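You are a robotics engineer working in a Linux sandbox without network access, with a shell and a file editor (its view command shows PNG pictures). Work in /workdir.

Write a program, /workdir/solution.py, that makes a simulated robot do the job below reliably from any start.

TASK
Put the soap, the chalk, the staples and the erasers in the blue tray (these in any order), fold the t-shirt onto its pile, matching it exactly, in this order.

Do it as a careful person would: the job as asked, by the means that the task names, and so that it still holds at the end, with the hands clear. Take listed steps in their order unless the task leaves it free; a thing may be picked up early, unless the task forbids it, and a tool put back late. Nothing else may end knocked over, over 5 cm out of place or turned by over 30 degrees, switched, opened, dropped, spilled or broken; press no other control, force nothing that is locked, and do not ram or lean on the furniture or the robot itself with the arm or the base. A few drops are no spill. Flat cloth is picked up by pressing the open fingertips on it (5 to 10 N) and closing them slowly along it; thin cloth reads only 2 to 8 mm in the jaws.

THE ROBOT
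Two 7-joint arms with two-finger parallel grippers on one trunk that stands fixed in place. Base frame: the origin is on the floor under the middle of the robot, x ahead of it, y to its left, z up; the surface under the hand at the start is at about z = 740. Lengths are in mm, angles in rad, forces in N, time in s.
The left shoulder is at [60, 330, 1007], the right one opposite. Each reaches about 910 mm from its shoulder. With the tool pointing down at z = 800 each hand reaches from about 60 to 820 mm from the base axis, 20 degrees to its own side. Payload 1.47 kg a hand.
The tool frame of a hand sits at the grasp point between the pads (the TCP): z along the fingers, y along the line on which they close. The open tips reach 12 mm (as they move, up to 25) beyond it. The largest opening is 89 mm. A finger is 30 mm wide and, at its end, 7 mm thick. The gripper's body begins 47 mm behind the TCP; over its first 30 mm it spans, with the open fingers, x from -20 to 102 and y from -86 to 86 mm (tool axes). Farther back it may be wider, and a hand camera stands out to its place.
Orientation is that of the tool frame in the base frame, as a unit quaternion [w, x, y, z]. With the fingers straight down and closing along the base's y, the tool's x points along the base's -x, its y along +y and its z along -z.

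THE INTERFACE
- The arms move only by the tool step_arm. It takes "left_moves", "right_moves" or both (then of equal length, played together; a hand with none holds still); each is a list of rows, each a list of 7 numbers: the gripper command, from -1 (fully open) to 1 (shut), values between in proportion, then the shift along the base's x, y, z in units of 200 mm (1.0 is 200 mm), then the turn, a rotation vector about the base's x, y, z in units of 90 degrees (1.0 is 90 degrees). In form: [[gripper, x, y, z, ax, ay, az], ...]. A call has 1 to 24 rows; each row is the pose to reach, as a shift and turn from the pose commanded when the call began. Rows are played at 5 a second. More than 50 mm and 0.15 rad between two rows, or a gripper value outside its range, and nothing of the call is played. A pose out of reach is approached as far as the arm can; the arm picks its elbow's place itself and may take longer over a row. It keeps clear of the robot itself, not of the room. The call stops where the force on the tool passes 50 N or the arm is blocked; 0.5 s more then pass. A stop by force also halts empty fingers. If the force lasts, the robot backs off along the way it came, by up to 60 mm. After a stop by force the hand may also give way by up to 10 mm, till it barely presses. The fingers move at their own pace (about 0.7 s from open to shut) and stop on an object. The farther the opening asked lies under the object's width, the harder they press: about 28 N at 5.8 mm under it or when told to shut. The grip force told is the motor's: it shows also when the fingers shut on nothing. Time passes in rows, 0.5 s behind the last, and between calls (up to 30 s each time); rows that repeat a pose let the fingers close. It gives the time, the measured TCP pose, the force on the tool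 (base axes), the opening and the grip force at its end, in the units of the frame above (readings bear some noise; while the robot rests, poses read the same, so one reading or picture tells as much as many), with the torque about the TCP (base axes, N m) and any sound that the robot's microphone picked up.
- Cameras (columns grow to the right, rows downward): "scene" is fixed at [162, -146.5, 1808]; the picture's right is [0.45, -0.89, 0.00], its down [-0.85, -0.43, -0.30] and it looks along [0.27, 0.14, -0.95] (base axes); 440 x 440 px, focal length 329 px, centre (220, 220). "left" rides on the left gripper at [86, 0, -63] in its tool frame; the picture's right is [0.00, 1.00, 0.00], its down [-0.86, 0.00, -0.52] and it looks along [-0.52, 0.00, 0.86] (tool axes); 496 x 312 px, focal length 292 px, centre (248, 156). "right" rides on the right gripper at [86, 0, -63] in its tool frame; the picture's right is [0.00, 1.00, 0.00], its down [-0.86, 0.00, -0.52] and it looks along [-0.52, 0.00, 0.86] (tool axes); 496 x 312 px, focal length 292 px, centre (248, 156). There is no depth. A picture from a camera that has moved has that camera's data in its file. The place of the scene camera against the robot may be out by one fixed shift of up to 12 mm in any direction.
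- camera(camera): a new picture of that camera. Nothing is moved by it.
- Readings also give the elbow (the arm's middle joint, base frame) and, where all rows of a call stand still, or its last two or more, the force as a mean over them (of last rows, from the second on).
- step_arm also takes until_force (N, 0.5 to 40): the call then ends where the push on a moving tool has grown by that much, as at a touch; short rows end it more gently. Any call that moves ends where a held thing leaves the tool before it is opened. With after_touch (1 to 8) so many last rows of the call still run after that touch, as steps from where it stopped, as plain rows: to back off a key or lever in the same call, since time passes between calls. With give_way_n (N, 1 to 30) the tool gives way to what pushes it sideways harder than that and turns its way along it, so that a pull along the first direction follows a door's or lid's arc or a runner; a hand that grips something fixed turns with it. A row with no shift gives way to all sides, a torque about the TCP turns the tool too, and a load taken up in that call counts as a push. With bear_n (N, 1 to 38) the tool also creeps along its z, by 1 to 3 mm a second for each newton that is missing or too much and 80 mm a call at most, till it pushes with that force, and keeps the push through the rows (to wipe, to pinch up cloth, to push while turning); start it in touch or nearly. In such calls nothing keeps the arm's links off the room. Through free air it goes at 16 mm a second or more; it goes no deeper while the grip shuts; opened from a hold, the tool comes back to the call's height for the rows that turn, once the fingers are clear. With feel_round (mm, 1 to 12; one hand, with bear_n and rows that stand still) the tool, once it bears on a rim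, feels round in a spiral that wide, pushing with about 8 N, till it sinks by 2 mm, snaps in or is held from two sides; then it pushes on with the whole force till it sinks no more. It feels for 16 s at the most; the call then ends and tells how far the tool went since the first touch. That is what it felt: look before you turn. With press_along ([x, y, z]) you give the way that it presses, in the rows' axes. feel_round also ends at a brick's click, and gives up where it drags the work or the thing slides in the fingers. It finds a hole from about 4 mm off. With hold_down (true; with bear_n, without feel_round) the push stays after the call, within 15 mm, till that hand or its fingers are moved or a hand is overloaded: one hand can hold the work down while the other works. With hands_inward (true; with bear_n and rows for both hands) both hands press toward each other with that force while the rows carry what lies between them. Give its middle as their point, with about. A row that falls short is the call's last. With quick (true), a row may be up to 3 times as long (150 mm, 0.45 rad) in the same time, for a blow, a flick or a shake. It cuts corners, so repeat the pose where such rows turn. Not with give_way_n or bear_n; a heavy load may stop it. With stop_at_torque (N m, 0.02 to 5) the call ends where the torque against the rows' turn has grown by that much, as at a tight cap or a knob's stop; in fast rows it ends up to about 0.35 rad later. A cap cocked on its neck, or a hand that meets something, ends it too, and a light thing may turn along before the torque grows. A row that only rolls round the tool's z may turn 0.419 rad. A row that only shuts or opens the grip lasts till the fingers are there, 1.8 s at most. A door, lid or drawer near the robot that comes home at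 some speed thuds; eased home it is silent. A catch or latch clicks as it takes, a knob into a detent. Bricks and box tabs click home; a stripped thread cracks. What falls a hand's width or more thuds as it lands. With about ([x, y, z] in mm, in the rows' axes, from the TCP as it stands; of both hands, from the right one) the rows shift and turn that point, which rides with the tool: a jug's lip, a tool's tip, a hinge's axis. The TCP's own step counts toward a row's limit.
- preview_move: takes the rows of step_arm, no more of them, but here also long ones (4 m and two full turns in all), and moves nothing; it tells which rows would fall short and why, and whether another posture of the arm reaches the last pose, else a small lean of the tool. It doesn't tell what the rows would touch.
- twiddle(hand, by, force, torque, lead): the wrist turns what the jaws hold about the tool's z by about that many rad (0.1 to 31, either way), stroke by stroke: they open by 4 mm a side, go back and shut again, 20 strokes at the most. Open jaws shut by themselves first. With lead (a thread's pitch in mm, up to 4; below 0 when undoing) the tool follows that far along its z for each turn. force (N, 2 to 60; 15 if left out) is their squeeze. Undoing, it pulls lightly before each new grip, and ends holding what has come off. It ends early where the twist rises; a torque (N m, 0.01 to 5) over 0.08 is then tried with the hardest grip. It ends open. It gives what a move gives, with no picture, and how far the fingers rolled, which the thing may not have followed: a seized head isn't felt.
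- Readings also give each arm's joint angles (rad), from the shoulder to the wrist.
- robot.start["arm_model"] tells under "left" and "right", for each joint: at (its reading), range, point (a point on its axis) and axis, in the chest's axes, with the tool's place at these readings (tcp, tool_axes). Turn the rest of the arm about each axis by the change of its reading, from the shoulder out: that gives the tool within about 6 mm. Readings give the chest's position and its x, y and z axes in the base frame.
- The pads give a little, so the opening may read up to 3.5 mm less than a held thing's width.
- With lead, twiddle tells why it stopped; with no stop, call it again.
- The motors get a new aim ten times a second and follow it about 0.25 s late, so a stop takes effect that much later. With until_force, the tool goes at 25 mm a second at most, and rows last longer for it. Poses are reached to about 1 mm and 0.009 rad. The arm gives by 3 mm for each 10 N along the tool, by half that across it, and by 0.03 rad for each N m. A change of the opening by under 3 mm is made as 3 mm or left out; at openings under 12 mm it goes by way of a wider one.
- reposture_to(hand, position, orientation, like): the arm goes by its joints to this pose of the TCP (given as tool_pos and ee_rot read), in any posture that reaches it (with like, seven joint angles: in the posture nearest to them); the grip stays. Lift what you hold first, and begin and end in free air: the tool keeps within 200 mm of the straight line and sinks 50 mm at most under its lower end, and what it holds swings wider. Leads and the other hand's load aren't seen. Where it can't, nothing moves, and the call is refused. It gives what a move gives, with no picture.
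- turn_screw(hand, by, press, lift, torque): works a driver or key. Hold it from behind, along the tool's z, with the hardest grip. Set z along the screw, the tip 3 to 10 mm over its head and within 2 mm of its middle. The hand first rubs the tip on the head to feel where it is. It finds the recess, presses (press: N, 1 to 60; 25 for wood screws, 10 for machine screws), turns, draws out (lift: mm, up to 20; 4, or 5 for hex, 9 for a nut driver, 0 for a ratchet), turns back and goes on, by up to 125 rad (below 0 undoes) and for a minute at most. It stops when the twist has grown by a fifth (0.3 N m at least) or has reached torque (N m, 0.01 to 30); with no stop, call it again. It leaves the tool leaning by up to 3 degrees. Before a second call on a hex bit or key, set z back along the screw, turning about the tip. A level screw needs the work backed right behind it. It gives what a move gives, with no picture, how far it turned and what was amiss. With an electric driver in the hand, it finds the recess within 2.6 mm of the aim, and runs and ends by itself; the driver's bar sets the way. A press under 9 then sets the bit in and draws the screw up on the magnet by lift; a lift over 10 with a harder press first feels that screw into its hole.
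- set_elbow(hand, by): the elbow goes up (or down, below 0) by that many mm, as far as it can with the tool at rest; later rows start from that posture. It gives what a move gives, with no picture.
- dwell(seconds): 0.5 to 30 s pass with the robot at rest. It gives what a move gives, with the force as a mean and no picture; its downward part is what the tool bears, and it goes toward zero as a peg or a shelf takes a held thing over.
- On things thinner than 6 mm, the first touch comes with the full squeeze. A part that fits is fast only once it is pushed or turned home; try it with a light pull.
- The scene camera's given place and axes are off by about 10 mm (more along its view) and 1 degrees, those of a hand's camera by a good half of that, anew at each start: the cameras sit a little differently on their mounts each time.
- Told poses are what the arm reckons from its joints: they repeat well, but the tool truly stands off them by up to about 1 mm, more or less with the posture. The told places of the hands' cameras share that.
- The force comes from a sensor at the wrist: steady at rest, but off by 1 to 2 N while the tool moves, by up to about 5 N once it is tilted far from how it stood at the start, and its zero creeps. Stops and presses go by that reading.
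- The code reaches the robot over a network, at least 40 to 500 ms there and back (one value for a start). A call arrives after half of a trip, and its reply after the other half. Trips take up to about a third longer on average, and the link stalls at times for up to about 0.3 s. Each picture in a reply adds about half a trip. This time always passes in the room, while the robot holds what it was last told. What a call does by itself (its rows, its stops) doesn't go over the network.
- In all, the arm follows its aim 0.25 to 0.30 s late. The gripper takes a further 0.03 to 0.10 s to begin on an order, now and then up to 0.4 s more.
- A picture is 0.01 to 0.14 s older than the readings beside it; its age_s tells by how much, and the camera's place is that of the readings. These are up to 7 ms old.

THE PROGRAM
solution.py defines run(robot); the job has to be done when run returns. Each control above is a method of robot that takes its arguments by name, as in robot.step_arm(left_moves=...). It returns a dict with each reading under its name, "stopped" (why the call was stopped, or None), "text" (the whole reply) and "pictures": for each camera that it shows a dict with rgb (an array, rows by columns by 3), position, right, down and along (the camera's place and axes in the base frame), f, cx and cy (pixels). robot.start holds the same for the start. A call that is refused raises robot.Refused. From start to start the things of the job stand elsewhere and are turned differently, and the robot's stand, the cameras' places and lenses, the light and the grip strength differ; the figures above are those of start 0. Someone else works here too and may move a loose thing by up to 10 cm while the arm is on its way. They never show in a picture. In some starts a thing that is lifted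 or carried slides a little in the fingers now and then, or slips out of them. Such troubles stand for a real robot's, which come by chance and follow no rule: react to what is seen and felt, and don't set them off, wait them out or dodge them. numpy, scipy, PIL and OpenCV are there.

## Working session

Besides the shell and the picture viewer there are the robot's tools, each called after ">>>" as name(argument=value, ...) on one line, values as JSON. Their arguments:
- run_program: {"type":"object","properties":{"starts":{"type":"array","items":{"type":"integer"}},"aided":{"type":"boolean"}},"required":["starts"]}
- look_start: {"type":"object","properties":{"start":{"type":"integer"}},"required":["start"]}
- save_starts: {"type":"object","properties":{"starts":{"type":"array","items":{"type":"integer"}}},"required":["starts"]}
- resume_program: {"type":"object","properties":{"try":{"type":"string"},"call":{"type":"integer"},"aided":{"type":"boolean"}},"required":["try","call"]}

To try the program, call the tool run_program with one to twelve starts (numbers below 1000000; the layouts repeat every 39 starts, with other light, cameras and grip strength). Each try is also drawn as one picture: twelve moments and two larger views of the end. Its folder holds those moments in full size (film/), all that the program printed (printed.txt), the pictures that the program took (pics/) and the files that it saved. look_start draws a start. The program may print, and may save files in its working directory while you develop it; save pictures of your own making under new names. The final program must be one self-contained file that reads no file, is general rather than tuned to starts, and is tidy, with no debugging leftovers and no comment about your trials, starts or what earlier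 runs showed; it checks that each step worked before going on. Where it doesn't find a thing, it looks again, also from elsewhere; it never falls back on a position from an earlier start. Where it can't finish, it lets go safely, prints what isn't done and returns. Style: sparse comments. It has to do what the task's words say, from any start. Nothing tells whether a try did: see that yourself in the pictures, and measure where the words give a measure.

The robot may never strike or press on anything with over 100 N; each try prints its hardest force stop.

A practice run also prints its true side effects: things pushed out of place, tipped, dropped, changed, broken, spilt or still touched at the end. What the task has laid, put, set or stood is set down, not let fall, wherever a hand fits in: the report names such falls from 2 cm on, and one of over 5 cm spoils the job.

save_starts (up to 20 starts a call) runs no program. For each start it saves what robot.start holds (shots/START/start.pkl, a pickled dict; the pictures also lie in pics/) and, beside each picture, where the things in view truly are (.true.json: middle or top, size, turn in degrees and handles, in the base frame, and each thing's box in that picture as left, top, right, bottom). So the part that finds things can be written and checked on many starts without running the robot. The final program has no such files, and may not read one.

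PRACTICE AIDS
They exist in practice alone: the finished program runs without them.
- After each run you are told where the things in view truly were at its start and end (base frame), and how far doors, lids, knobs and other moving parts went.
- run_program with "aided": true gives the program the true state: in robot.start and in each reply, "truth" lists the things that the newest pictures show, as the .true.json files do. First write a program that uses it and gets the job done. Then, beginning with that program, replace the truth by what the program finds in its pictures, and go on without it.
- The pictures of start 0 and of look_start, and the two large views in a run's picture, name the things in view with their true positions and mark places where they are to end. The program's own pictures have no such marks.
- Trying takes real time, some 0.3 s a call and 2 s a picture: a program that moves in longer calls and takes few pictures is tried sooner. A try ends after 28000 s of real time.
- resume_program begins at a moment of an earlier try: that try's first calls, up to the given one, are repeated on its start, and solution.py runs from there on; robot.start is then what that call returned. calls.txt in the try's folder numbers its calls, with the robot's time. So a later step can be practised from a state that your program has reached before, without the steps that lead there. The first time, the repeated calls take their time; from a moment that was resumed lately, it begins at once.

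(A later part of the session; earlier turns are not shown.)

```bash
cd /workdir; cat src/i_board.py src/j_fold.py dev/instr.py dev/run2.py dev/pv.py
```

```text
# ---------------------------------------------------------------- the pile's board

FAR, LEFT, NEAR, RIGHT = range(4)
FRICTION_RADIUS = 96.0
SWING = 0.8


def shove(bench, side, centre, yaw):
    """Pushes the board, with the open left fingers against one of its edges, on an arc to a new pose."""
    arms, board = bench.arms, bench.board
    swing = yaw - board.yaw
    travel = turned(centre - board.centre, -board.yaw - swing / 2) / np.sinc(swing / 2 / np.pi)
    out = unit(side * np.pi / 2)
    if out @ travel > -8:
        return True
    depth, breadth = BOARD[side % 2] / 2, BOARD[1 - side % 2] / 2
    # the fingers straddle the line of the force that gives this arc
    aside = (FRICTION_RADIUS ** 2 * swing - depth * perp(out) @ travel) / -(out @ travel)
    touch = (depth + (-3 if side == NEAR else 15)) * out + np.clip(aside, 58 - breadth, breadth - 58) * perp(out)
    camera, lean, gap = (0.0, 0.4, 40) if side == NEAR else (wrap(side * np.pi / 2), -0.08, 24)

    def pose(f, back=0.0, height=0.0):
        heading = board.yaw + f * swing
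        middle = board.centre + turned(travel, board.yaw + f * swing / 2) * f * np.sinc(f * swing / 2 / np.pi)
        turn = orient(heading + camera, lean)
        tip = at(middle + turned(touch + back * out, heading), TABLE + 2.5 + 15 * abs(np.sin(lean)) + height)
        return tip + turn.apply([0, 0, 12]), turn

    while lean < 0.4 and not in_reach("left", *pose(0, gap, 22)):
        lean += 0.04
    bench.settle({"left": reaching("left", *pose(0, 60, 170)), "right": PARK["right"]})
    arms.go({"left": [pose(0, gap, 22)]})
    pushed = arms.go({"left": [pose(0, gap)]}, until_force=6)
    pushed = pushed and arms.go({"left": [pose(f) for f in np.linspace(0, 1, 7)]}, step=14)
    clear = arms.tip("left") + at(20 * turned(out, yaw), 6)
    arms.go({"left": [reaching("left", clear + [0, 0, rise], arms.turn["left"]) for rise in (0, 130)]})
    if pushed:
        bench.board_is_at(centre, yaw)
    return pushed


def slide_board(bench, *pushes):
    for push in pushes:
        for _ in range(3):
            if shove(bench, *push):
                break
            bench.look_at_board()
    bench.look_at_board()


def fetch_board(bench, shirt):
    """Slides the pile to where both hands reach it, clear of the shirt."""
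    home, yaw = bench.home, bench.home.yaw / 2 + SWING
    x = max(bench.edge + 150, 420)
    for shift in range(200, 100, -10):
        centre = np.array([x, home.centre[1] - shift])
        if Block(centre, yaw, BOARD, TABLE).beyond(shirt.rim).min() > 14:
            break
    forward = np.array([min(home.centre[0] - 75, x - 10), home.centre[1] - 8])
    slide_board(bench, (FAR, forward, home.yaw), (LEFT, centre, yaw))
    if norm(bench.board.centre - centre) > 60:
        raise Failed("the pile could not be brought within reach")


def return_board(bench):
    """Tells whether the board is seen where it stood at first."""
    home, board = bench.home, bench.board
    for _ in range(3):
        ahead, left = home.local(board.centre)
        if np.hypot(ahead, left) < 20 and abs(board.yaw - home.yaw) < 0.15:
            return True
        forward = np.array([min(home.centre[0] - 60, board.centre[0] - 20), home.centre[1] - 6])
        if left < -60:
            slide_board(bench, (RIGHT, forward, home.yaw), (NEAR, home.centre, home.yaw))
        else:
            side = (FAR if ahead > 0 else NEAR) if abs(ahead) > abs(left) else (LEFT if left > 0 else RIGHT)
            slide_board(bench, (side, home.centre, home.yaw))
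    return norm(board.centre - home.centre) < 40 and abs(board.yaw - home.yaw) < 0.35


# ---------------------------------------------------------------- folding

HALF_LINE = 198  # above the hem


def fold_in_half(bench, body):
    """Hangs the shirt from its half line and lays it beside the tray, collar to the left, hem underneath."""
    left, right = ((body.middle + s * (side - 19) * perp(body.up), body.up) for s, side in zip((1, -1), body.sides))
    span = Span.take(bench, [(left, right, np.pi), (right, left, 0.0)], freedom=0.3)
    if not span:
        return None
    line = np.pi if span.grasps["left"][0] is left[0] else 0.0
    end = np.array([np.clip(bench.edge + 250, 490, 555), bench.tray.corners()[:, 1].max() + 42])
    done = span.hang_and_lay(end + [0, 205], end, (line, line), 205, span.pose[4] + 20, pitch=0.5)
    return end + [0, 100] if done else None


def straight_edge(shirt, outward):
    """A point on the long edge that faces outward, and the way along it, to the left."""
    rim = shirt.rim[(shirt.normal @ outward > 0.9) & (shirt.rim @ outward > (shirt.rim @ outward).max() - 45)]
    across, along = rim @ outward, rim @ perp(outward)
    fit = least_squares(lambda q: q[0] + q[1] * (along - along.mean()) - across, [np.median(across), 0.0],
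                        loss="soft_l1", f_scale=2.0).x
    return fit[0] * outward + along.mean() * perp(outward), hat(perp(outward) + fit[1] * outward)


class Half:
    """The shirt folded in half: the middle of its fold, the way to the collar and its measures."""

    def __init__(self, shirt):
        edge, way = straight_edge(shirt, np.array([0, -1.0]))
        sun, self.up = shirt.mark[0], perp(way)
        self.fold = edge + way * ((sun - edge) @ way)
        along, aside = shirt.frame(self.fold, self.up)
        self.length = np.percentile(along[abs(aside) < 70], 99.7)
        self.sun = (sun - edge) @ self.up
        band = aside[(along > 8) & (along < 24)]
        self.sides = band.max(), -band.min()

    def is_neat(self):
        return 195 < self.length < 250 and 75 < self.sun < 135 and min(self.sides) > 115


def fold_onto_pile(bench, shirt, half):
    """Hangs the halved shirt from one side's fold line and lays it to and fro, so that both sides end underneath."""
    arms, pile, up, bite = bench.arms, bench.pile, half.up, TUNE["bite"]
    on_line = half.fold + up * half.length / 2 - TUNE["line"][0] * perp(up)
    grasps = {"left": (shirt.end_of(on_line, up) - TUNE["inset"] * up, angle(up), 0.0),
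              "right": (shirt.end_of(on_line, -up) + 27 * up - (TUNE["line"][1] - TUNE["line"][0]) * perp(up), angle(up), 0.5)}
    if not pinch(bench, grasps, bite, least=4.5, z=TABLE + 12, force=TUNE["force"]):
        return False
    span = Span(bench, grasps, lean=0.5)
    middle = pile.centre + pile.axis * ((span.pose[:2] - on_line) @ up)
    line, left = pile.yaw, perp(pile.axis)
    end, travel, pitch = bite / 2 - 98, TUNE["travel"], TUNE["pitch"]
    done = span.carry([[*span.pose[:2] + 60 * perp(up), TABLE + 200, *span.pose[3:]],
                       [*span.pose[:2] + 100 * perp(up), PILE_TOP + 335, *span.pose[3:]]], step=35)
    done = done and span.carry([[*middle + (travel - 335) * left, PILE_TOP + 335, line, span.pose[4], 0]], step=30, pause=2)
    done = done and span.tighten(span.pose[4] + 15)
    length = span.pose[4]

    def key(aside, height, swing):
        return [*middle + aside * left, PILE_TOP + height, line, length, swing]

    done = done and span.carry([key(105, travel - 105, 0)], step=22, pause=1)
    done = done and span.carry([key(45, travel - 140, 0.4 * pitch), key(end + 40, 60, 0.8 * pitch), key(end, 24, pitch)], step=18)
    let_go(arms, HANDS, gap=30, away=-15 * left)
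    return done


def clear_away(bench):
    """Takes the shirt from the pile, or from wherever it fell, and lays it along the tray."""
    pile, y = bench.pile, bench.tray.corners()[:, 1].max() + 115
    shirt = find_shirt(TopView(bench.look_down(pile.centre - [0, 100], 1350), pile.centre, 450), pile)
    if shirt:
        grasp, z = grasp_near(bench, shirt, shirt.farthest(pile.centre)), TABLE + 14
    else:
        grasp, z = (pile.centre + 85 * pile.axis - 65 * perp(pile.axis), pile.yaw, 0.0), PILE_TOP + 22
    return trail(bench, grasp, np.array([bench.edge + 70, y]), np.array([750.0, y]), z)


import time,pickle,sys
T0=time.time(); DEV={}
def log(*a):
    with open("log.txt","a") as f: print("[%.0f|%.0f]"%(time.time()-T0,DEV["a"].state["time"] if DEV else 0),*a,file=f)
def instrument(bench):
    A=bench.arms; DEV.update(a=A,n=0,tag="survey"); G=globals(); robot=A.robot
    np.set_printoptions(precision=2,suppress=True,linewidth=200,legacy="1.25")
    def picture(hand):
        if A.state["time"]>DEV.get("cap",620): raise Failed("dev cap")
        r=robot.camera(camera=hand); p=r["pictures"][hand]; DEV["n"]+=1
        pickle.dump({"pic":remount(p,bench.mount[hand]),"raw":p,"truth":r.get("truth"),"time":A.state["time"],"pile":bench.pile and (bench.pile.centre,bench.pile.yaw)},open("s%03d_%s_%s.pkl"%(DEV["n"],hand,DEV["tag"]),"wb"))
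        for x in r.get("truth") or []:
            if x["name"]=="teal t-shirt" and DEV["tag"] in("half","stack","end"): log("  truth",x["corners"],x["top_z"],x["neck"],x.get("lies_open"))
            if ("pile board" in x["name"] or "folded" in x["name"]) and DEV["tag"] in("home","shove","stack","end"): log("  truth",x["name"],x.get("centre"),x.get("yaw"))
        return p
    A.picture=picture
    def status(): return " ".join("%s:%s F%s o%s"%(h[0],np.round(A.tip(h)).astype(int).tolist(),A.state[h+"_contact_force"],A.opening(h)) for h in HANDS if A.gap[h]<5)
    play=A.play
    def played(rows,options):
        ok=play(rows,options)
        if not ok and not ("until_force" in options and "reach" not in A.state["text"] and (len(rows)==2 or DEV["tag"] in BOXES)): log("  STOP",str(A.state["stopped"])[:90],[l[:160] for l in A.state["text"].split("\n") if "reach" in l],[(h[0],np.round(A.tip(h)).tolist(),A.state[h+"_joint angles"]) for h in rows])
        if "bear_n" in options or ("until_force" in options and len(rows)==2): log("  ",list(options)[0][:4],status())
        return ok
    A.play=played
    rp=A.reposture
    def rep(h,*a):
        j=A.state[h+"_joint angles"]; ok=rp(h,*a)
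        if DEV["tag"]!="survey": log("   repost",h,ok,j,A.state[h+"_joint angles"])
        return ok
    A.reposture=rep
    def wrapf(name,tag):
        f=G[name]
        def g(*a,**k):
            t=tag(*a,**k) if callable(tag) else tag
            if name!="lay_by_diagonal": DEV["tag"]=t
            r=f(*a,**k); DEV["tag"]=t; log(t,"->",r if not hasattr(r,"centre") else r.centre); return r
        G[name]=g
    for name,tag in dict(stow_box=lambda b,n,*a:n,trail="long",lay_by_diagonal="diag",lay_by_edge=lambda b,s,f,l:"shoulders" if l<250 else "hem",fold_in_half="half",fold_onto_pile="stack",shove="shove").items():
        if name in G: wrapf(name,tag)
    def wrapc(name):
        C=G[name]; init=C.__init__
        def g(self,*a,**k):
            init(self,*a,**k); log("  ",name,{n:np.round(v,2) for n,v in vars(self).items() if np.size(v)<5 and np.asarray(v).dtype!=object})
        C.__init__=g
    for name in("Body","Half"):
        if name in G: wrapc(name)
    collar=Outline.collar
    def c2(self):
        r=collar(self); log("   collar",r,"hem",self.hem(),"area",round(self.area),"hills",len(self.hills)); return r
    Outline.collar=c2
def aim(bench,hand,target,eye):
    d=hat(np.array(target,float)-eye); yaw=angle(d); el=np.arccos(-d[2])
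    turn=orient(yaw,el+CAMERA_TILT)
    bench.arms.go({hand:[(np.array(eye,float)-turn.apply(CAMERA),turn,89)]})
def finish(bench,tag="stack"):
    DEV["tag"]=tag
    bench.look_down(bench.pile.centre,1200)
    aim(bench,"left",at(bench.pile.centre,790),at(bench.pile.centre+[-130,-260],960)); bench.picture("left")
def run(robot):
    bench = Bench(robot); instrument(bench); DEV["cap"]=520
    k=int(abs(robot.start["left_tool_pos"][0]*10))
    TUNE.update(force=(10,14)[k%2],bite=(56,70)[k//2%2],pitch=(0.3,0.6)[k//4%2]); log(TUNE)
    try:
        bench.survey(); log("mount",bench.mount["left"].round(3),"edge",bench.edge,"pile",bench.pile.centre,bench.pile.yaw,"tray",bench.tray.centre,bench.tray.yaw)
        log("missing",stow_boxes(bench))
        DEV["tag"]="home"; bench.find_home(); log("home",bench.home.centre,bench.home.yaw,"pile",bench.pile.centre,bench.pile.yaw)
        for again in range(2):
            for attempt in range(2):
                centre=fold_in_half(bench,spread(bench))
                if centre is None: continue
                shirt=look_at_shirt(bench,centre)
                if shirt.mark and Half(shirt).is_neat(): break
            else: return
            fetch_board(bench,shirt); log("board",bench.board.centre,bench.board.yaw,"pile",bench.pile.centre,bench.pile.yaw)
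            DEV["tag"]="half"; shirt=look_at_shirt(bench,centre)
            fold_onto_pile(bench,shirt,Half(shirt))
            finish(bench)
            if bench.arms.state["time"]>335: break
            log("clear",clear_away(bench))
            log("back",return_board(bench),bench.board.centre-bench.home.centre,bench.board.yaw-bench.home.yaw)
    except Exception:
        import traceback; log(traceback.format_exc())
# pv.py out run_dirs... : ortho view of the last top picture of the pile, in the true pile frame
import sys,glob,re,pickle,numpy as np,cv2
sys.path.insert(0,'/workdir/dev'); from vis import project
def view(f,z=812,mm=0.75,half=(165,140),lab=''):
    d=pickle.load(open(f,'rb')); p=d['pic']; T=d['truth'] or []
    P=[x for x in T if x['name'].startswith('folded') and 'centre' in x and x['centre'][2]>770]
    c,yaw=(np.array(P[0]['centre'][:2]),np.radians(P[0]['yaw']+90)) if P else d['pile']
    u=np.array([np.cos(yaw),np.sin(yaw)]); l=np.array([-u[1],u[0]])
    A,B=np.meshgrid(half[0]-(np.arange(int(2*half[0]/mm))+.5)*mm,half[1]-(np.arange(int(2*half[1]/mm))+.5)*mm,indexing='ij')
    xy=c+A[...,None]*u+B[...,None]*l
    uv=project(p,np.dstack([xy,np.full(A.shape,z)])).astype(np.float32)-.5
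    im=cv2.remap(p['rgb'],uv[...,0],uv[...,1],cv2.INTER_CUBIC)[:,:,::-1].copy()
    im=cv2.convertScaleAbs(im,alpha=1.5)
    px=lambda a,b:(int((half[1]-b)/mm),int((half[0]-a)/mm))
    cv2.rectangle(im,px(114.5,94.5),px(-114.5,-94.5),(0,255,255),1)
    S=[x for x in T if x['name']=='teal t-shirt']; txt=''
    if S:
        S=S[0]; L=[]
        for q in S['corners']+[S['neck']]:
            a,b=(np.array(q[:2])-c)@u,(np.array(q[:2])-c)@l; cv2.circle(im,px(a,b),3,(0,0,255),-1); L.append((round(a),round(b),int(q[2])))
        for q in S['own_corners']:
            a,b=(np.array(q[:2])-c)@u,(np.array(q[:2])-c)@l; cv2.circle(im,px(a,b),3,(255,0,255),1)
        txt=' z%d'%S['top_z']; print(lab,sorted(L[:4]),L[4],txt,S['lies_open'])
    cv2.putText(im,lab+txt,(3,14),0,.5,(255,255,255),1); return im
if __name__=='__main__':
    ims=[]
    for r in sys.argv[2:]:
        fs=[r] if r.endswith('pkl') else sorted(glob.glob(r+'/*_end.pkl'))[:1]
        for f in fs: ims.append(view(f,lab=f.split('runs/')[-1].replace('start','').replace('_left','')[:-4]))
    n=min(len(ims),4 if len(ims)<=8 else 5); ims+=[ims[0]*0]*(-len(ims)%n)
    cv2.imwrite(sys.argv[1],np.vstack([np.hstack(ims[i:i+n]) for i in range(0,len(ims),n)]))
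```

>>> run_program(starts=[0,1,3,7,9,11,14,17,18,19,23,37], aided=true)

```text
start 0: the program ran to its end; ended at 533 s after 226 calls; force stops 0; side effects: none; picture: runs/018_start0/film.png
truly, at the start (base frame, mm): soap middle [382.0, 377.0, 754.0], turned -98.0 degrees; soft tray top [518.0, -132.0, 744.0], turned -88.0 degrees; chalk middle [403.0, 259.0, 752.0], turned -92.0 degrees; staples middle [369.0, 123.0, 753.0], turned -116.0 degrees; erasers middle [397.0, 20.0, 755.0], turned -94.0 degrees; teal t-shirt middle [597.0, 204.0, 772.0], its own corners (two of the hem, then the upper outer ends) [[676.0, 209.0, 741.0], [604.0, 200.0, 741.0], [547.0, 302.0, 741.0], [652.0, 127.0, 741.0]], the middle of its top edge [513.0, 226.0, 745.0], 20% lying open; blue tray middle [518.0, -132.0, 755.0], turned -88.0 degrees
truly, at the end (base frame, mm): soap middle [421.0, -137.0, 758.0], turned -88.0 degrees; soft tray top [514.0, -132.0, 744.0], turned -88.0 degrees; chalk middle [499.0, -135.0, 756.0], turned -89.0 degrees; staples middle [556.0, -133.0, 757.0], turned -89.0 degrees; erasers middle [613.0, -131.0, 759.0], turned -89.0 degrees; teal t-shirt middle [569.0, 174.0, 751.0], its own corners (two of the hem, then the upper outer ends) [[710.0, -26.0, 757.0], [439.0, 103.0, 749.0], [488.0, 416.0, 747.0], [688.0, 12.0, 742.0]], the middle of its top edge [509.0, 193.0, 752.0], 35% lying open; blue tray middle [514.0, -132.0, 755.0], turned -88.0 degrees; soft goods tote middle [712.0, -340.0, 785.0], turned -90.0 degrees

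start 1: the program ran to its end; ended at 495 s after 212 calls; force stops 0; side effects: soft board was pushed out of place; picture: runs/018_start1/film.png
truly, at the start (base frame, mm): soap middle [297.0, 427.0, 754.0], turned -95.0 degrees; soft tray top [458.0, -50.0, 744.0], turned -95.0 degrees; chalk middle [294.0, 284.0, 752.0], turned -103.0 degrees; staples middle [258.0, 185.0, 753.0], turned -102.0 degrees; erasers middle [265.0, 45.0, 755.0], turned -72.0 degrees; teal t-shirt middle [500.0, 276.0, 775.0], its own corners (two of the hem, then the upper outer ends) [[507.0, 320.0, 741.0], [527.0, 270.0, 742.0], [509.0, 161.0, 741.0], [442.0, 316.0, 741.0]], the middle of its top edge [499.0, 247.0, 796.0], 18% lying open; blue tray middle [458.0, -50.0, 755.0], turned -95.0 degrees
truly, at the end (base frame, mm): soap middle [426.0, -46.0, 758.0], turned -95.0 degrees; soft tray top [458.0, -50.0, 744.0], turned -95.0 degrees; chalk middle [363.0, -39.0, 756.0], turned -96.0 degrees; staples middle [492.0, -54.0, 757.0], turned -95.0 degrees; erasers middle [553.0, -59.0, 759.0], turned -95.0 degrees; teal t-shirt middle [410.0, 435.0, 802.0], its own corners (two of the hem, then the upper outer ends) [[465.0, 457.0, 795.0], [494.0, 444.0, 800.0], [410.0, 486.0, 799.0], [472.0, 399.0, 790.0]], the middle of its top edge [504.0, 522.0, 791.0], 29% lying open; folded teal t-shirt middle [421.0, 456.0, 779.0], turned -48.0 degrees; pile board middle [421.0, 450.0, 744.0], turned -51.0 degrees; folded teal t-shirt middle [427.0, 456.0, 758.0], turned -52.0 degrees; blue tray middle [458.0, -50.0, 755.0], turned -95.0 degrees; soft goods tote middle [657.0, -290.0, 785.0], turned -90.0 degrees

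start 3: the program ran to its end; ended at 544 s after 232 calls; force stops 0; side effects: none; picture: runs/018_start3/film.png
truly, at the start (base frame, mm): soap middle [415.0, 314.0, 754.0], turned -76.0 degrees; soft tray top [574.0, -169.0, 744.0], turned -94.0 degrees; chalk middle [393.0, 202.0, 752.0], turned -95.0 degrees; staples middle [427.0, 103.0, 753.0], turned -86.0 degrees; erasers middle [392.0, -13.0, 755.0], turned -85.0 degrees; teal t-shirt middle [650.0, 150.0, 775.0], its own corners (two of the hem, then the upper outer ends) [[643.0, 106.0, 741.0], [623.0, 156.0, 742.0], [640.0, 266.0, 741.0], [708.0, 110.0, 741.0]], the middle of its top edge [651.0, 180.0, 796.0], 18% lying open; blue tray middle [574.0, -169.0, 755.0], turned -94.0 degrees; folded teal t-shirt middle [565.0, 502.0, 779.0], turned -92.0 degrees
truly, at the end (base frame, mm): soap middle [481.0, -157.0, 758.0], turned -94.0 degrees; soft tray top [574.0, -169.0, 744.0], turned -94.0 degrees; chalk middle [553.0, -168.0, 756.0], turned -94.0 degrees; staples middle [609.0, -174.0, 757.0], turned -95.0 degrees; erasers middle [670.0, -176.0, 759.0], turned -94.0 degrees; teal t-shirt middle [545.0, 37.0, 750.0], its own corners (two of the hem, then the upper outer ends) [[399.0, 63.0, 744.0], [675.0, 121.0, 743.0], [718.0, 71.0, 741.0], [336.0, 46.0, 744.0]], the middle of its top edge [555.0, 160.0, 742.0], 48% lying open; blue tray middle [574.0, -169.0, 755.0], turned -94.0 degrees

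start 7: the program ran to its end; ended at 351 s after 167 calls; force stops 0; side effects: soft board was pushed out of place; picture: runs/018_start7/film.png
truly, at the start (base frame, mm): soap middle [373.0, 331.0, 754.0], turned -112.0 degrees; soft tray top [515.0, -185.0, 744.0], turned -90.0 degrees; chalk middle [377.0, 226.0, 752.0], turned -79.0 degrees; staples middle [368.0, 109.0, 753.0], turned -90.0 degrees; erasers middle [402.0, 4.0, 755.0], turned -55.0 degrees; teal t-shirt middle [603.0, 172.0, 772.0], its own corners (two of the hem, then the upper outer ends) [[524.0, 168.0, 741.0], [596.0, 177.0, 741.0], [652.0, 74.0, 741.0], [548.0, 249.0, 741.0]], the middle of its top edge [687.0, 150.0, 745.0], 21% lying open; blue tray middle [515.0, -185.0, 755.0], turned -90.0 degrees; soft goods tote middle [712.0, -390.0, 785.0], turned -90.0 degrees
truly, at the end (base frame, mm): soap middle [418.0, -179.0, 758.0], turned -91.0 degrees; soft tray top [512.0, -185.0, 744.0], turned -91.0 degrees; chalk middle [491.0, -183.0, 756.0], turned -90.0 degrees; staples middle [548.0, -185.0, 757.0], turned -91.0 degrees; erasers middle [606.0, -181.0, 759.0], turned -91.0 degrees; teal t-shirt middle [453.0, 319.0, 803.0], its own corners (two of the hem, then the upper outer ends) [[519.0, 359.0, 794.0], [530.0, 347.0, 794.0], [448.0, 365.0, 801.0], [504.0, 294.0, 797.0]], the middle of its top edge [531.0, 407.0, 790.0], 28% lying open; folded teal t-shirt middle [455.0, 325.0, 779.0], turned -48.0 degrees; pile board middle [449.0, 326.0, 744.0], turned -49.0 degrees; folded teal t-shirt middle [457.0, 332.0, 758.0], turned -50.0 degrees; blue tray middle [512.0, -185.0, 755.0], turned -91.0 degrees; soft goods tote middle [712.0, -390.0, 785.0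], turned -90.0 degrees

start 9: the program ran to its end; ended at 422 s after 183 calls; force stops 0; side effects: soft board was pushed out of place; picture: runs/018_start9/film.png
truly, at the start (base frame, mm): soap middle [352.0, 477.0, 754.0], turned -98.0 degrees; soft tray top [470.0, -38.0, 744.0], turned -90.0 degrees; chalk middle [345.0, 346.0, 752.0], turned -112.0 degrees; staples middle [344.0, 246.0, 753.0], turned -122.0 degrees; erasers middle [301.0, 112.0, 755.0], turned -95.0 degrees; teal t-shirt middle [550.0, 300.0, 775.0], its own corners (two of the hem, then the upper outer ends) [[543.0, 256.0, 741.0], [523.0, 306.0, 742.0], [540.0, 416.0, 741.0], [608.0, 261.0, 741.0]], the middle of its top edge [550.0, 330.0, 796.0], 18% lying open; blue tray middle [470.0, -38.0, 755.0], turned -90.0 degrees; soft goods tote middle [647.0, -241.0, 785.0], turned -91.0 degrees
truly, at the end (base frame, mm): soap middle [494.0, -38.0, 758.0], turned -90.0 degrees; soft tray top [472.0, -39.0, 744.0], turned -90.0 degrees; chalk middle [431.0, -38.0, 756.0], turned -90.0 degrees; staples middle [373.0, -38.0, 757.0], turned -90.0 degrees; erasers middle [568.0, -42.0, 759.0], turned -90.0 degrees; teal t-shirt middle [437.0, 476.0, 805.0], its own corners (two of the hem, then the upper outer ends) [[501.0, 518.0, 794.0], [518.0, 470.0, 803.0], [434.0, 495.0, 809.0], [513.0, 474.0, 790.0]], the middle of its top edge [515.0, 565.0, 795.0], 28% lying open; folded teal t-shirt middle [438.0, 484.0, 779.0], turned -43.0 degrees; pile board middle [432.0, 485.0, 744.0], turned -45.0 degrees; folded teal t-shirt middle [439.0, 491.0, 758.0], turned -46.0 degrees; soft goods tote middle [647.0, -241.0, 785.0], turned -91.0 degrees; blue tray middle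 [472.0, -39.0, 755.0], turned -90.0 degrees

start 11: the program ran to its end; ended at 392 s after 147 calls; force stops 0; side effects: soft board was pushed out of place; picture: runs/018_start11/film.png
truly, at the start (base frame, mm): soap middle [269.0, 503.0, 754.0], turned -78.0 degrees; soft tray top [434.0, -36.0, 744.0], turned -87.0 degrees; chalk middle [296.0, 369.0, 752.0], turned -89.0 degrees; staples middle [296.0, 225.0, 753.0], turned -112.0 degrees; erasers middle [300.0, 105.0, 755.0], turned -55.0 degrees; teal t-shirt middle [500.0, 326.0, 775.0], its own corners (two of the hem, then the upper outer ends) [[507.0, 370.0, 741.0], [527.0, 320.0, 742.0], [509.0, 211.0, 741.0], [442.0, 366.0, 741.0]], the middle of its top edge [499.0, 297.0, 796.0], 18% lying open; blue tray middle [434.0, -36.0, 755.0], turned -87.0 degrees; soft goods tote middle [612.0, -240.0, 785.0], turned -90.0 degrees; folded teal t-shirt middle [437.0, 674.0, 779.0], turned -90.0 degrees; folded teal t-shirt middle [447.0, 678.0, 758.0], turned -92.0 degrees; pile board middle [435.0, 679.0, 744.0], turned -91.0 degrees
truly, at the end (base frame, mm): soap middle [448.0, -35.0, 758.0], turned -88.0 degrees; soft tray top [430.0, -37.0, 744.0], turned -87.0 degrees; chalk middle [385.0, -40.0, 756.0], turned -87.0 degrees; staples middle [327.0, -39.0, 757.0], turned -87.0 degrees; erasers middle [524.0, -36.0, 759.0], turned -87.0 degrees; teal t-shirt middle [419.0, 475.0, 806.0], its own corners (two of the hem, then the upper outer ends) [[471.0, 504.0, 797.0], [495.0, 475.0, 808.0], [405.0, 514.0, 803.0], [488.0, 471.0, 796.0]], the middle of its top edge [507.0, 561.0, 791.0], 29% lying open; folded teal t-shirt middle [429.0, 481.0, 779.0], turned -44.0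 degrees; pile board middle [423.0, 481.0, 744.0], turned -45.0 degrees; folded teal t-shirt middle [430.0, 488.0, 758.0], turned -46.0 degrees; soft goods tote middle [612.0, -240.0, 785.0], turned -90.0 degrees; blue tray middle [430.0, -37.0, 755.0], turned -87.0 degrees

start 14: the program ran to its end; ended at 343 s after 161 calls; force stops 0; side effects: soft board was pushed out of place; picture: runs/018_start14/film.png
truly, at the start (base frame, mm): soap middle [252.0, 378.0, 754.0], turned -72.0 degrees; soft tray top [409.0, -121.0, 744.0], turned -86.0 degrees; chalk middle [253.0, 239.0, 752.0], turned -68.0 degrees; staples middle [289.0, 123.0, 753.0], turned -71.0 degrees; erasers middle [313.0, 32.0, 755.0], turned -88.0 degrees; teal t-shirt middle [497.0, 204.0, 772.0], its own corners (two of the hem, then the upper outer ends) [[576.0, 209.0, 741.0], [504.0, 200.0, 741.0], [447.0, 302.0, 741.0], [552.0, 127.0, 741.0]], the middle of its top edge [413.0, 226.0, 745.0], 20% lying open; blue tray middle [409.0, -121.0, 755.0], turned -86.0 degrees; soft goods tote middle [612.0, -340.0, 785.0], turned -90.0 degrees
truly, at the end (base frame, mm): soap middle [314.0, -128.0, 758.0], turned -86.0 degrees; soft tray top [408.0, -121.0, 744.0], turned -86.0 degrees; chalk middle [388.0, -127.0, 756.0], turned -86.0 degrees; staples middle [445.0, -124.0, 757.0], turned -86.0 degrees; erasers middle [504.0, -119.0, 759.0], turned -86.0 degrees; teal t-shirt middle [419.0, 385.0, 805.0], its own corners (two of the hem, then the upper outer ends) [[476.0, 423.0, 795.0], [489.0, 391.0, 805.0], [412.0, 396.0, 798.0], [491.0, 388.0, 790.0]], the middle of its top edge [510.0, 475.0, 791.0], 29% lying open; folded teal t-shirt middle [426.0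, 396.0, 779.0], turned -44.0 degrees; pile board middle [420.0, 396.0, 744.0], turned -46.0 degrees; folded teal t-shirt middle [427.0, 403.0, 758.0], turned -47.0 degrees; soft goods tote middle [612.0, -340.0, 785.0], turned -90.0 degrees; blue tray middle [408.0, -121.0, 755.0], turned -86.0 degrees

start 17: the program ran to its end; ended at 352 s after 159 calls; force stops 0; side effects: soft board was pushed out of place; picture: runs/018_start17/film.png
truly, at the start (base frame, mm): soap middle [459.0, 269.0, 754.0], turned -96.0 degrees; soft tray top [605.0, -220.0, 744.0], turned -94.0 degrees; chalk middle [386.0, 124.0, 752.0], turned -96.0 degrees; staples middle [401.0, 13.0, 753.0], turned -65.0 degrees; erasers middle [390.0, -92.0, 755.0], turned -92.0 degrees; teal t-shirt middle [647.0, 104.0, 772.0], its own corners (two of the hem, then the upper outer ends) [[726.0, 109.0, 741.0], [654.0, 100.0, 741.0], [598.0, 202.0, 741.0], [702.0, 27.0, 741.0]], the middle of its top edge [563.0, 126.0, 745.0], 20% lying open; blue tray middle [605.0, -220.0, 755.0], turned -94.0 degrees
truly, at the end (base frame, mm): soap middle [528.0, -212.0, 758.0], turned -94.0 degrees; soft tray top [609.0, -220.0, 744.0], turned -94.0 degrees; chalk middle [590.0, -215.0, 756.0], turned -94.0 degrees; staples middle [646.0, -222.0, 757.0], turned -94.0 degrees; erasers middle [705.0, -223.0, 759.0], turned -94.0 degrees; teal t-shirt middle [490.0, 288.0, 805.0], its own corners (two of the hem, then the upper outer ends) [[548.0, 308.0, 795.0], [573.0, 299.0, 803.0], [486.0, 312.0, 816.0], [562.0, 276.0, 790.0]], the middle of its top edge [593.0, 360.0, 790.0], 28% lying open; folded teal t-shirt middle [500.0, 292.0, 779.0], turned -51.0 degrees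; pile board middle [494.0, 294.0, 744.0], turned -52.0 degrees; folded teal t-shirt middle [503.0, 298.0, 758.0], turned -53.0 degrees; blue tray middle [609.0, -220.0, 755.0], turned -94.0 degrees

start 18: the program ran to its end; ended at 395 s after 180 calls; force stops 0; side effects: soft board was pushed out of place; picture: runs/018_start18/film.png
truly, at the start (base frame, mm): soap middle [361.0, 359.0, 754.0], turned -114.0 degrees; soft tray top [502.0, -120.0, 744.0], turned -92.0 degrees; chalk middle [325.0, 257.0, 752.0], turned -92.0 degrees; staples middle [318.0, 167.0, 753.0], turned -91.0 degrees; erasers middle [301.0, -11.0, 755.0], turned -93.0 degrees; teal t-shirt middle [553.0, 222.0, 772.0], its own corners (two of the hem, then the upper outer ends) [[474.0, 218.0, 741.0], [546.0, 227.0, 741.0], [602.0, 124.0, 741.0], [498.0, 299.0, 741.0]], the middle of its top edge [637.0, 200.0, 745.0], 21% lying open; blue tray middle [502.0, -120.0, 755.0], turned -92.0 degrees; folded teal t-shirt middle [453.0, 547.0, 779.0], turned -92.0 degrees; soft goods tote middle [673.0, -339.0, 785.0], turned -91.0 degrees; folded teal t-shirt middle [463.0, 547.0, 758.0], turned -95.0 degrees; pile board middle [451.0, 551.0, 744.0], turned -94.0 degrees
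truly, at the end (base frame, mm): soap middle [403.0, -110.0, 758.0], turned -92.0 degrees; soft tray top [497.0, -119.0, 744.0], turned -92.0 degrees; chalk middle [481.0, -123.0, 756.0], turned -92.0 degrees; staples middle [538.0, -126.0, 757.0], turned -92.0 degrees; erasers middle [591.0, -126.0, 759.0], turned -92.0 degrees; teal t-shirt middle [426.0, 366.0, 803.0], its own corners (two of the hem, then the upper outer ends) [[486.0, 417.0, 791.0], [508.0, 394.0, 793.0], [427.0, 410.0, 800.0], [479.0, 336.0, 792.0]], the middle of its top edge [510.0, 450.0, 791.0], 28% lying open; folded teal t-shirt middle [429.0, 374.0, 779.0], turned -49.0 degrees; pile board middle [424.0, 375.0, 744.0], turned -50.0 degrees; folded teal t-shirt middle [432.0, 381.0, 758.0], turned -52.0 degrees; blue tray middle [497.0, -119.0, 755.0], turned -92.0 degrees; soft goods tote middle [673.0, -339.0, 785.0], turned -91.0 degrees

start 19: the program ran to its end; ended at 374 s after 155 calls; force stops 0; side effects: soft board was pushed out of place; picture: runs/018_start19/film.png
truly, at the start (base frame, mm): soap middle [455.0, 421.0, 754.0], turned -104.0 degrees; soft tray top [532.0, -84.0, 744.0], turned -86.0 degrees; chalk middle [387.0, 301.0, 752.0], turned -86.0 degrees; staples middle [450.0, 196.0, 753.0], turned -94.0 degrees; erasers middle [435.0, 73.0, 755.0], turned -82.0 degrees; teal t-shirt middle [647.0, 254.0, 772.0], its own corners (two of the hem, then the upper outer ends) [[726.0, 259.0, 741.0], [654.0, 250.0, 741.0], [597.0, 352.0, 741.0], [702.0, 177.0, 741.0]], the middle of its top edge [563.0, 276.0, 745.0], 20% lying open; blue tray middle [532.0, -84.0, 755.0], turned -86.0 degrees
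truly, at the end (base frame, mm): soap middle [497.0, -83.0, 758.0], turned -86.0 degrees; soft tray top [529.0, -84.0, 744.0], turned -86.0 degrees; chalk middle [434.0, -87.0, 756.0], turned -86.0 degrees; staples middle [565.0, -81.0, 757.0], turned -87.0 degrees; erasers middle [624.0, -78.0, 759.0], turned -87.0 degrees; teal t-shirt middle [488.0, 402.0, 808.0], its own corners (two of the hem, then the upper outer ends) [[504.0, 378.0, 792.0], [450.0, 414.0, 816.0], [513.0, 369.0, 797.0], [534.0, 401.0, 798.0]], the middle of its top edge [573.0, 511.0, 791.0], 29% lying open; folded teal t-shirt middle [506.0, 433.0, 779.0], turned -43.0 degrees; pile board middle [500.0, 434.0, 744.0], turned -44.0 degrees; folded teal t-shirt middle [507.0, 440.0, 758.0], turned -45.0 degrees; blue tray middle [529.0, -84.0, 755.0], turned -86.0 degrees

start 23: the program ran to its end; ended at 510 s after 200 calls; force stops 0; side effects: soft board was pushed out of place; picture: runs/018_start23/film.png
truly, at the start (base frame, mm): soap middle [350.0, 363.0, 754.0], turned -104.0 degrees; soft tray top [544.0, -138.0, 744.0], turned -90.0 degrees; chalk middle [386.0, 262.0, 752.0], turned -70.0 degrees; staples middle [380.0, 154.0, 753.0], turned -118.0 degrees; erasers middle [376.0, 24.0, 755.0], turned -71.0 degrees; teal t-shirt middle [600.0, 200.0, 775.0], its own corners (two of the hem, then the upper outer ends) [[593.0, 156.0, 741.0], [573.0, 206.0, 742.0], [590.0, 316.0, 741.0], [658.0, 161.0, 741.0]], the middle of its top edge [601.0, 230.0, 796.0], 18% lying open; blue tray middle [544.0, -138.0, 755.0], turned -90.0 degrees
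truly, at the end (base frame, mm): soap middle [448.0, -135.0, 758.0], turned -91.0 degrees; soft tray top [541.0, -138.0, 744.0], turned -90.0 degrees; chalk middle [519.0, -136.0, 756.0], turned -90.0 degrees; staples middle [577.0, -137.0, 757.0], turned -90.0 degrees; erasers middle [635.0, -136.0, 759.0], turned -90.0 degrees; teal t-shirt middle [447.0, 361.0, 803.0], its own corners (two of the hem, then the upper outer ends) [[498.0, 397.0, 799.0], [528.0, 357.0, 801.0], [446.0, 374.0, 807.0], [504.0, 357.0, 790.0]], the middle of its top edge [526.0, 455.0, 791.0], 29% lying open; folded teal t-shirt middle [458.0, 370.0, 779.0], turned -42.0 degrees; pile board middle [452.0, 371.0, 744.0], turned -43.0 degrees; folded teal t-shirt middle [459.0, 377.0, 758.0], turned -44.0 degrees; blue tray middle [541.0, -138.0, 755.0], turned -90.0 degrees; soft goods tote middle [719.0, -339.0, 785.0], turned -89.0 degrees

start 37: the program ran to its end; ended at 526 s after 203 calls; force stops 0; side effects: none; picture: runs/018_start37/film.png
truly, at the start (base frame, mm): soap middle [256.0, 283.0, 754.0], turned -120.0 degrees; soft tray top [417.0, -222.0, 744.0], turned -88.0 degrees; chalk middle [272.0, 150.0, 752.0], turned -105.0 degrees; staples middle [269.0, 36.0, 753.0], turned -116.0 degrees; erasers middle [248.0, -80.0, 755.0], turned -106.0 degrees; teal t-shirt middle [500.0, 126.0, 775.0], its own corners (two of the hem, then the upper outer ends) [[507.0, 170.0, 741.0], [527.0, 120.0, 742.0], [509.0, 11.0, 741.0], [442.0, 166.0, 741.0]], the middle of its top edge [499.0, 97.0, 796.0], 18% lying open; blue tray middle [417.0, -222.0, 755.0], turned -88.0 degrees; soft goods tote middle [589.0, -437.0, 785.0], turned -90.0 degrees
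truly, at the end (base frame, mm): soap middle [345.0, -225.0, 758.0], turned -88.0 degrees; soft tray top [420.0, -222.0, 744.0], turned -88.0 degrees; chalk middle [407.0, -221.0, 756.0], turned -88.0 degrees; staples middle [461.0, -219.0, 757.0], turned -88.0 degrees; erasers middle [517.0, -216.0, 759.0], turned -88.0 degrees; teal t-shirt middle [639.0, 198.0, 758.0], its own corners (two of the hem, then the upper outer ends) [[513.0, 96.0, 742.0], [582.0, 143.0, 742.0], [649.0, 222.0, 755.0], [640.0, 104.0, 764.0]], the middle of its top edge [670.0, 322.0, 755.0], 33% lying open; blue tray middle [420.0, -222.0, 755.0], turned -88.0 degrees; soft goods tote middle [589.0, -437.0, 785.0], turned -90.0 degrees
```

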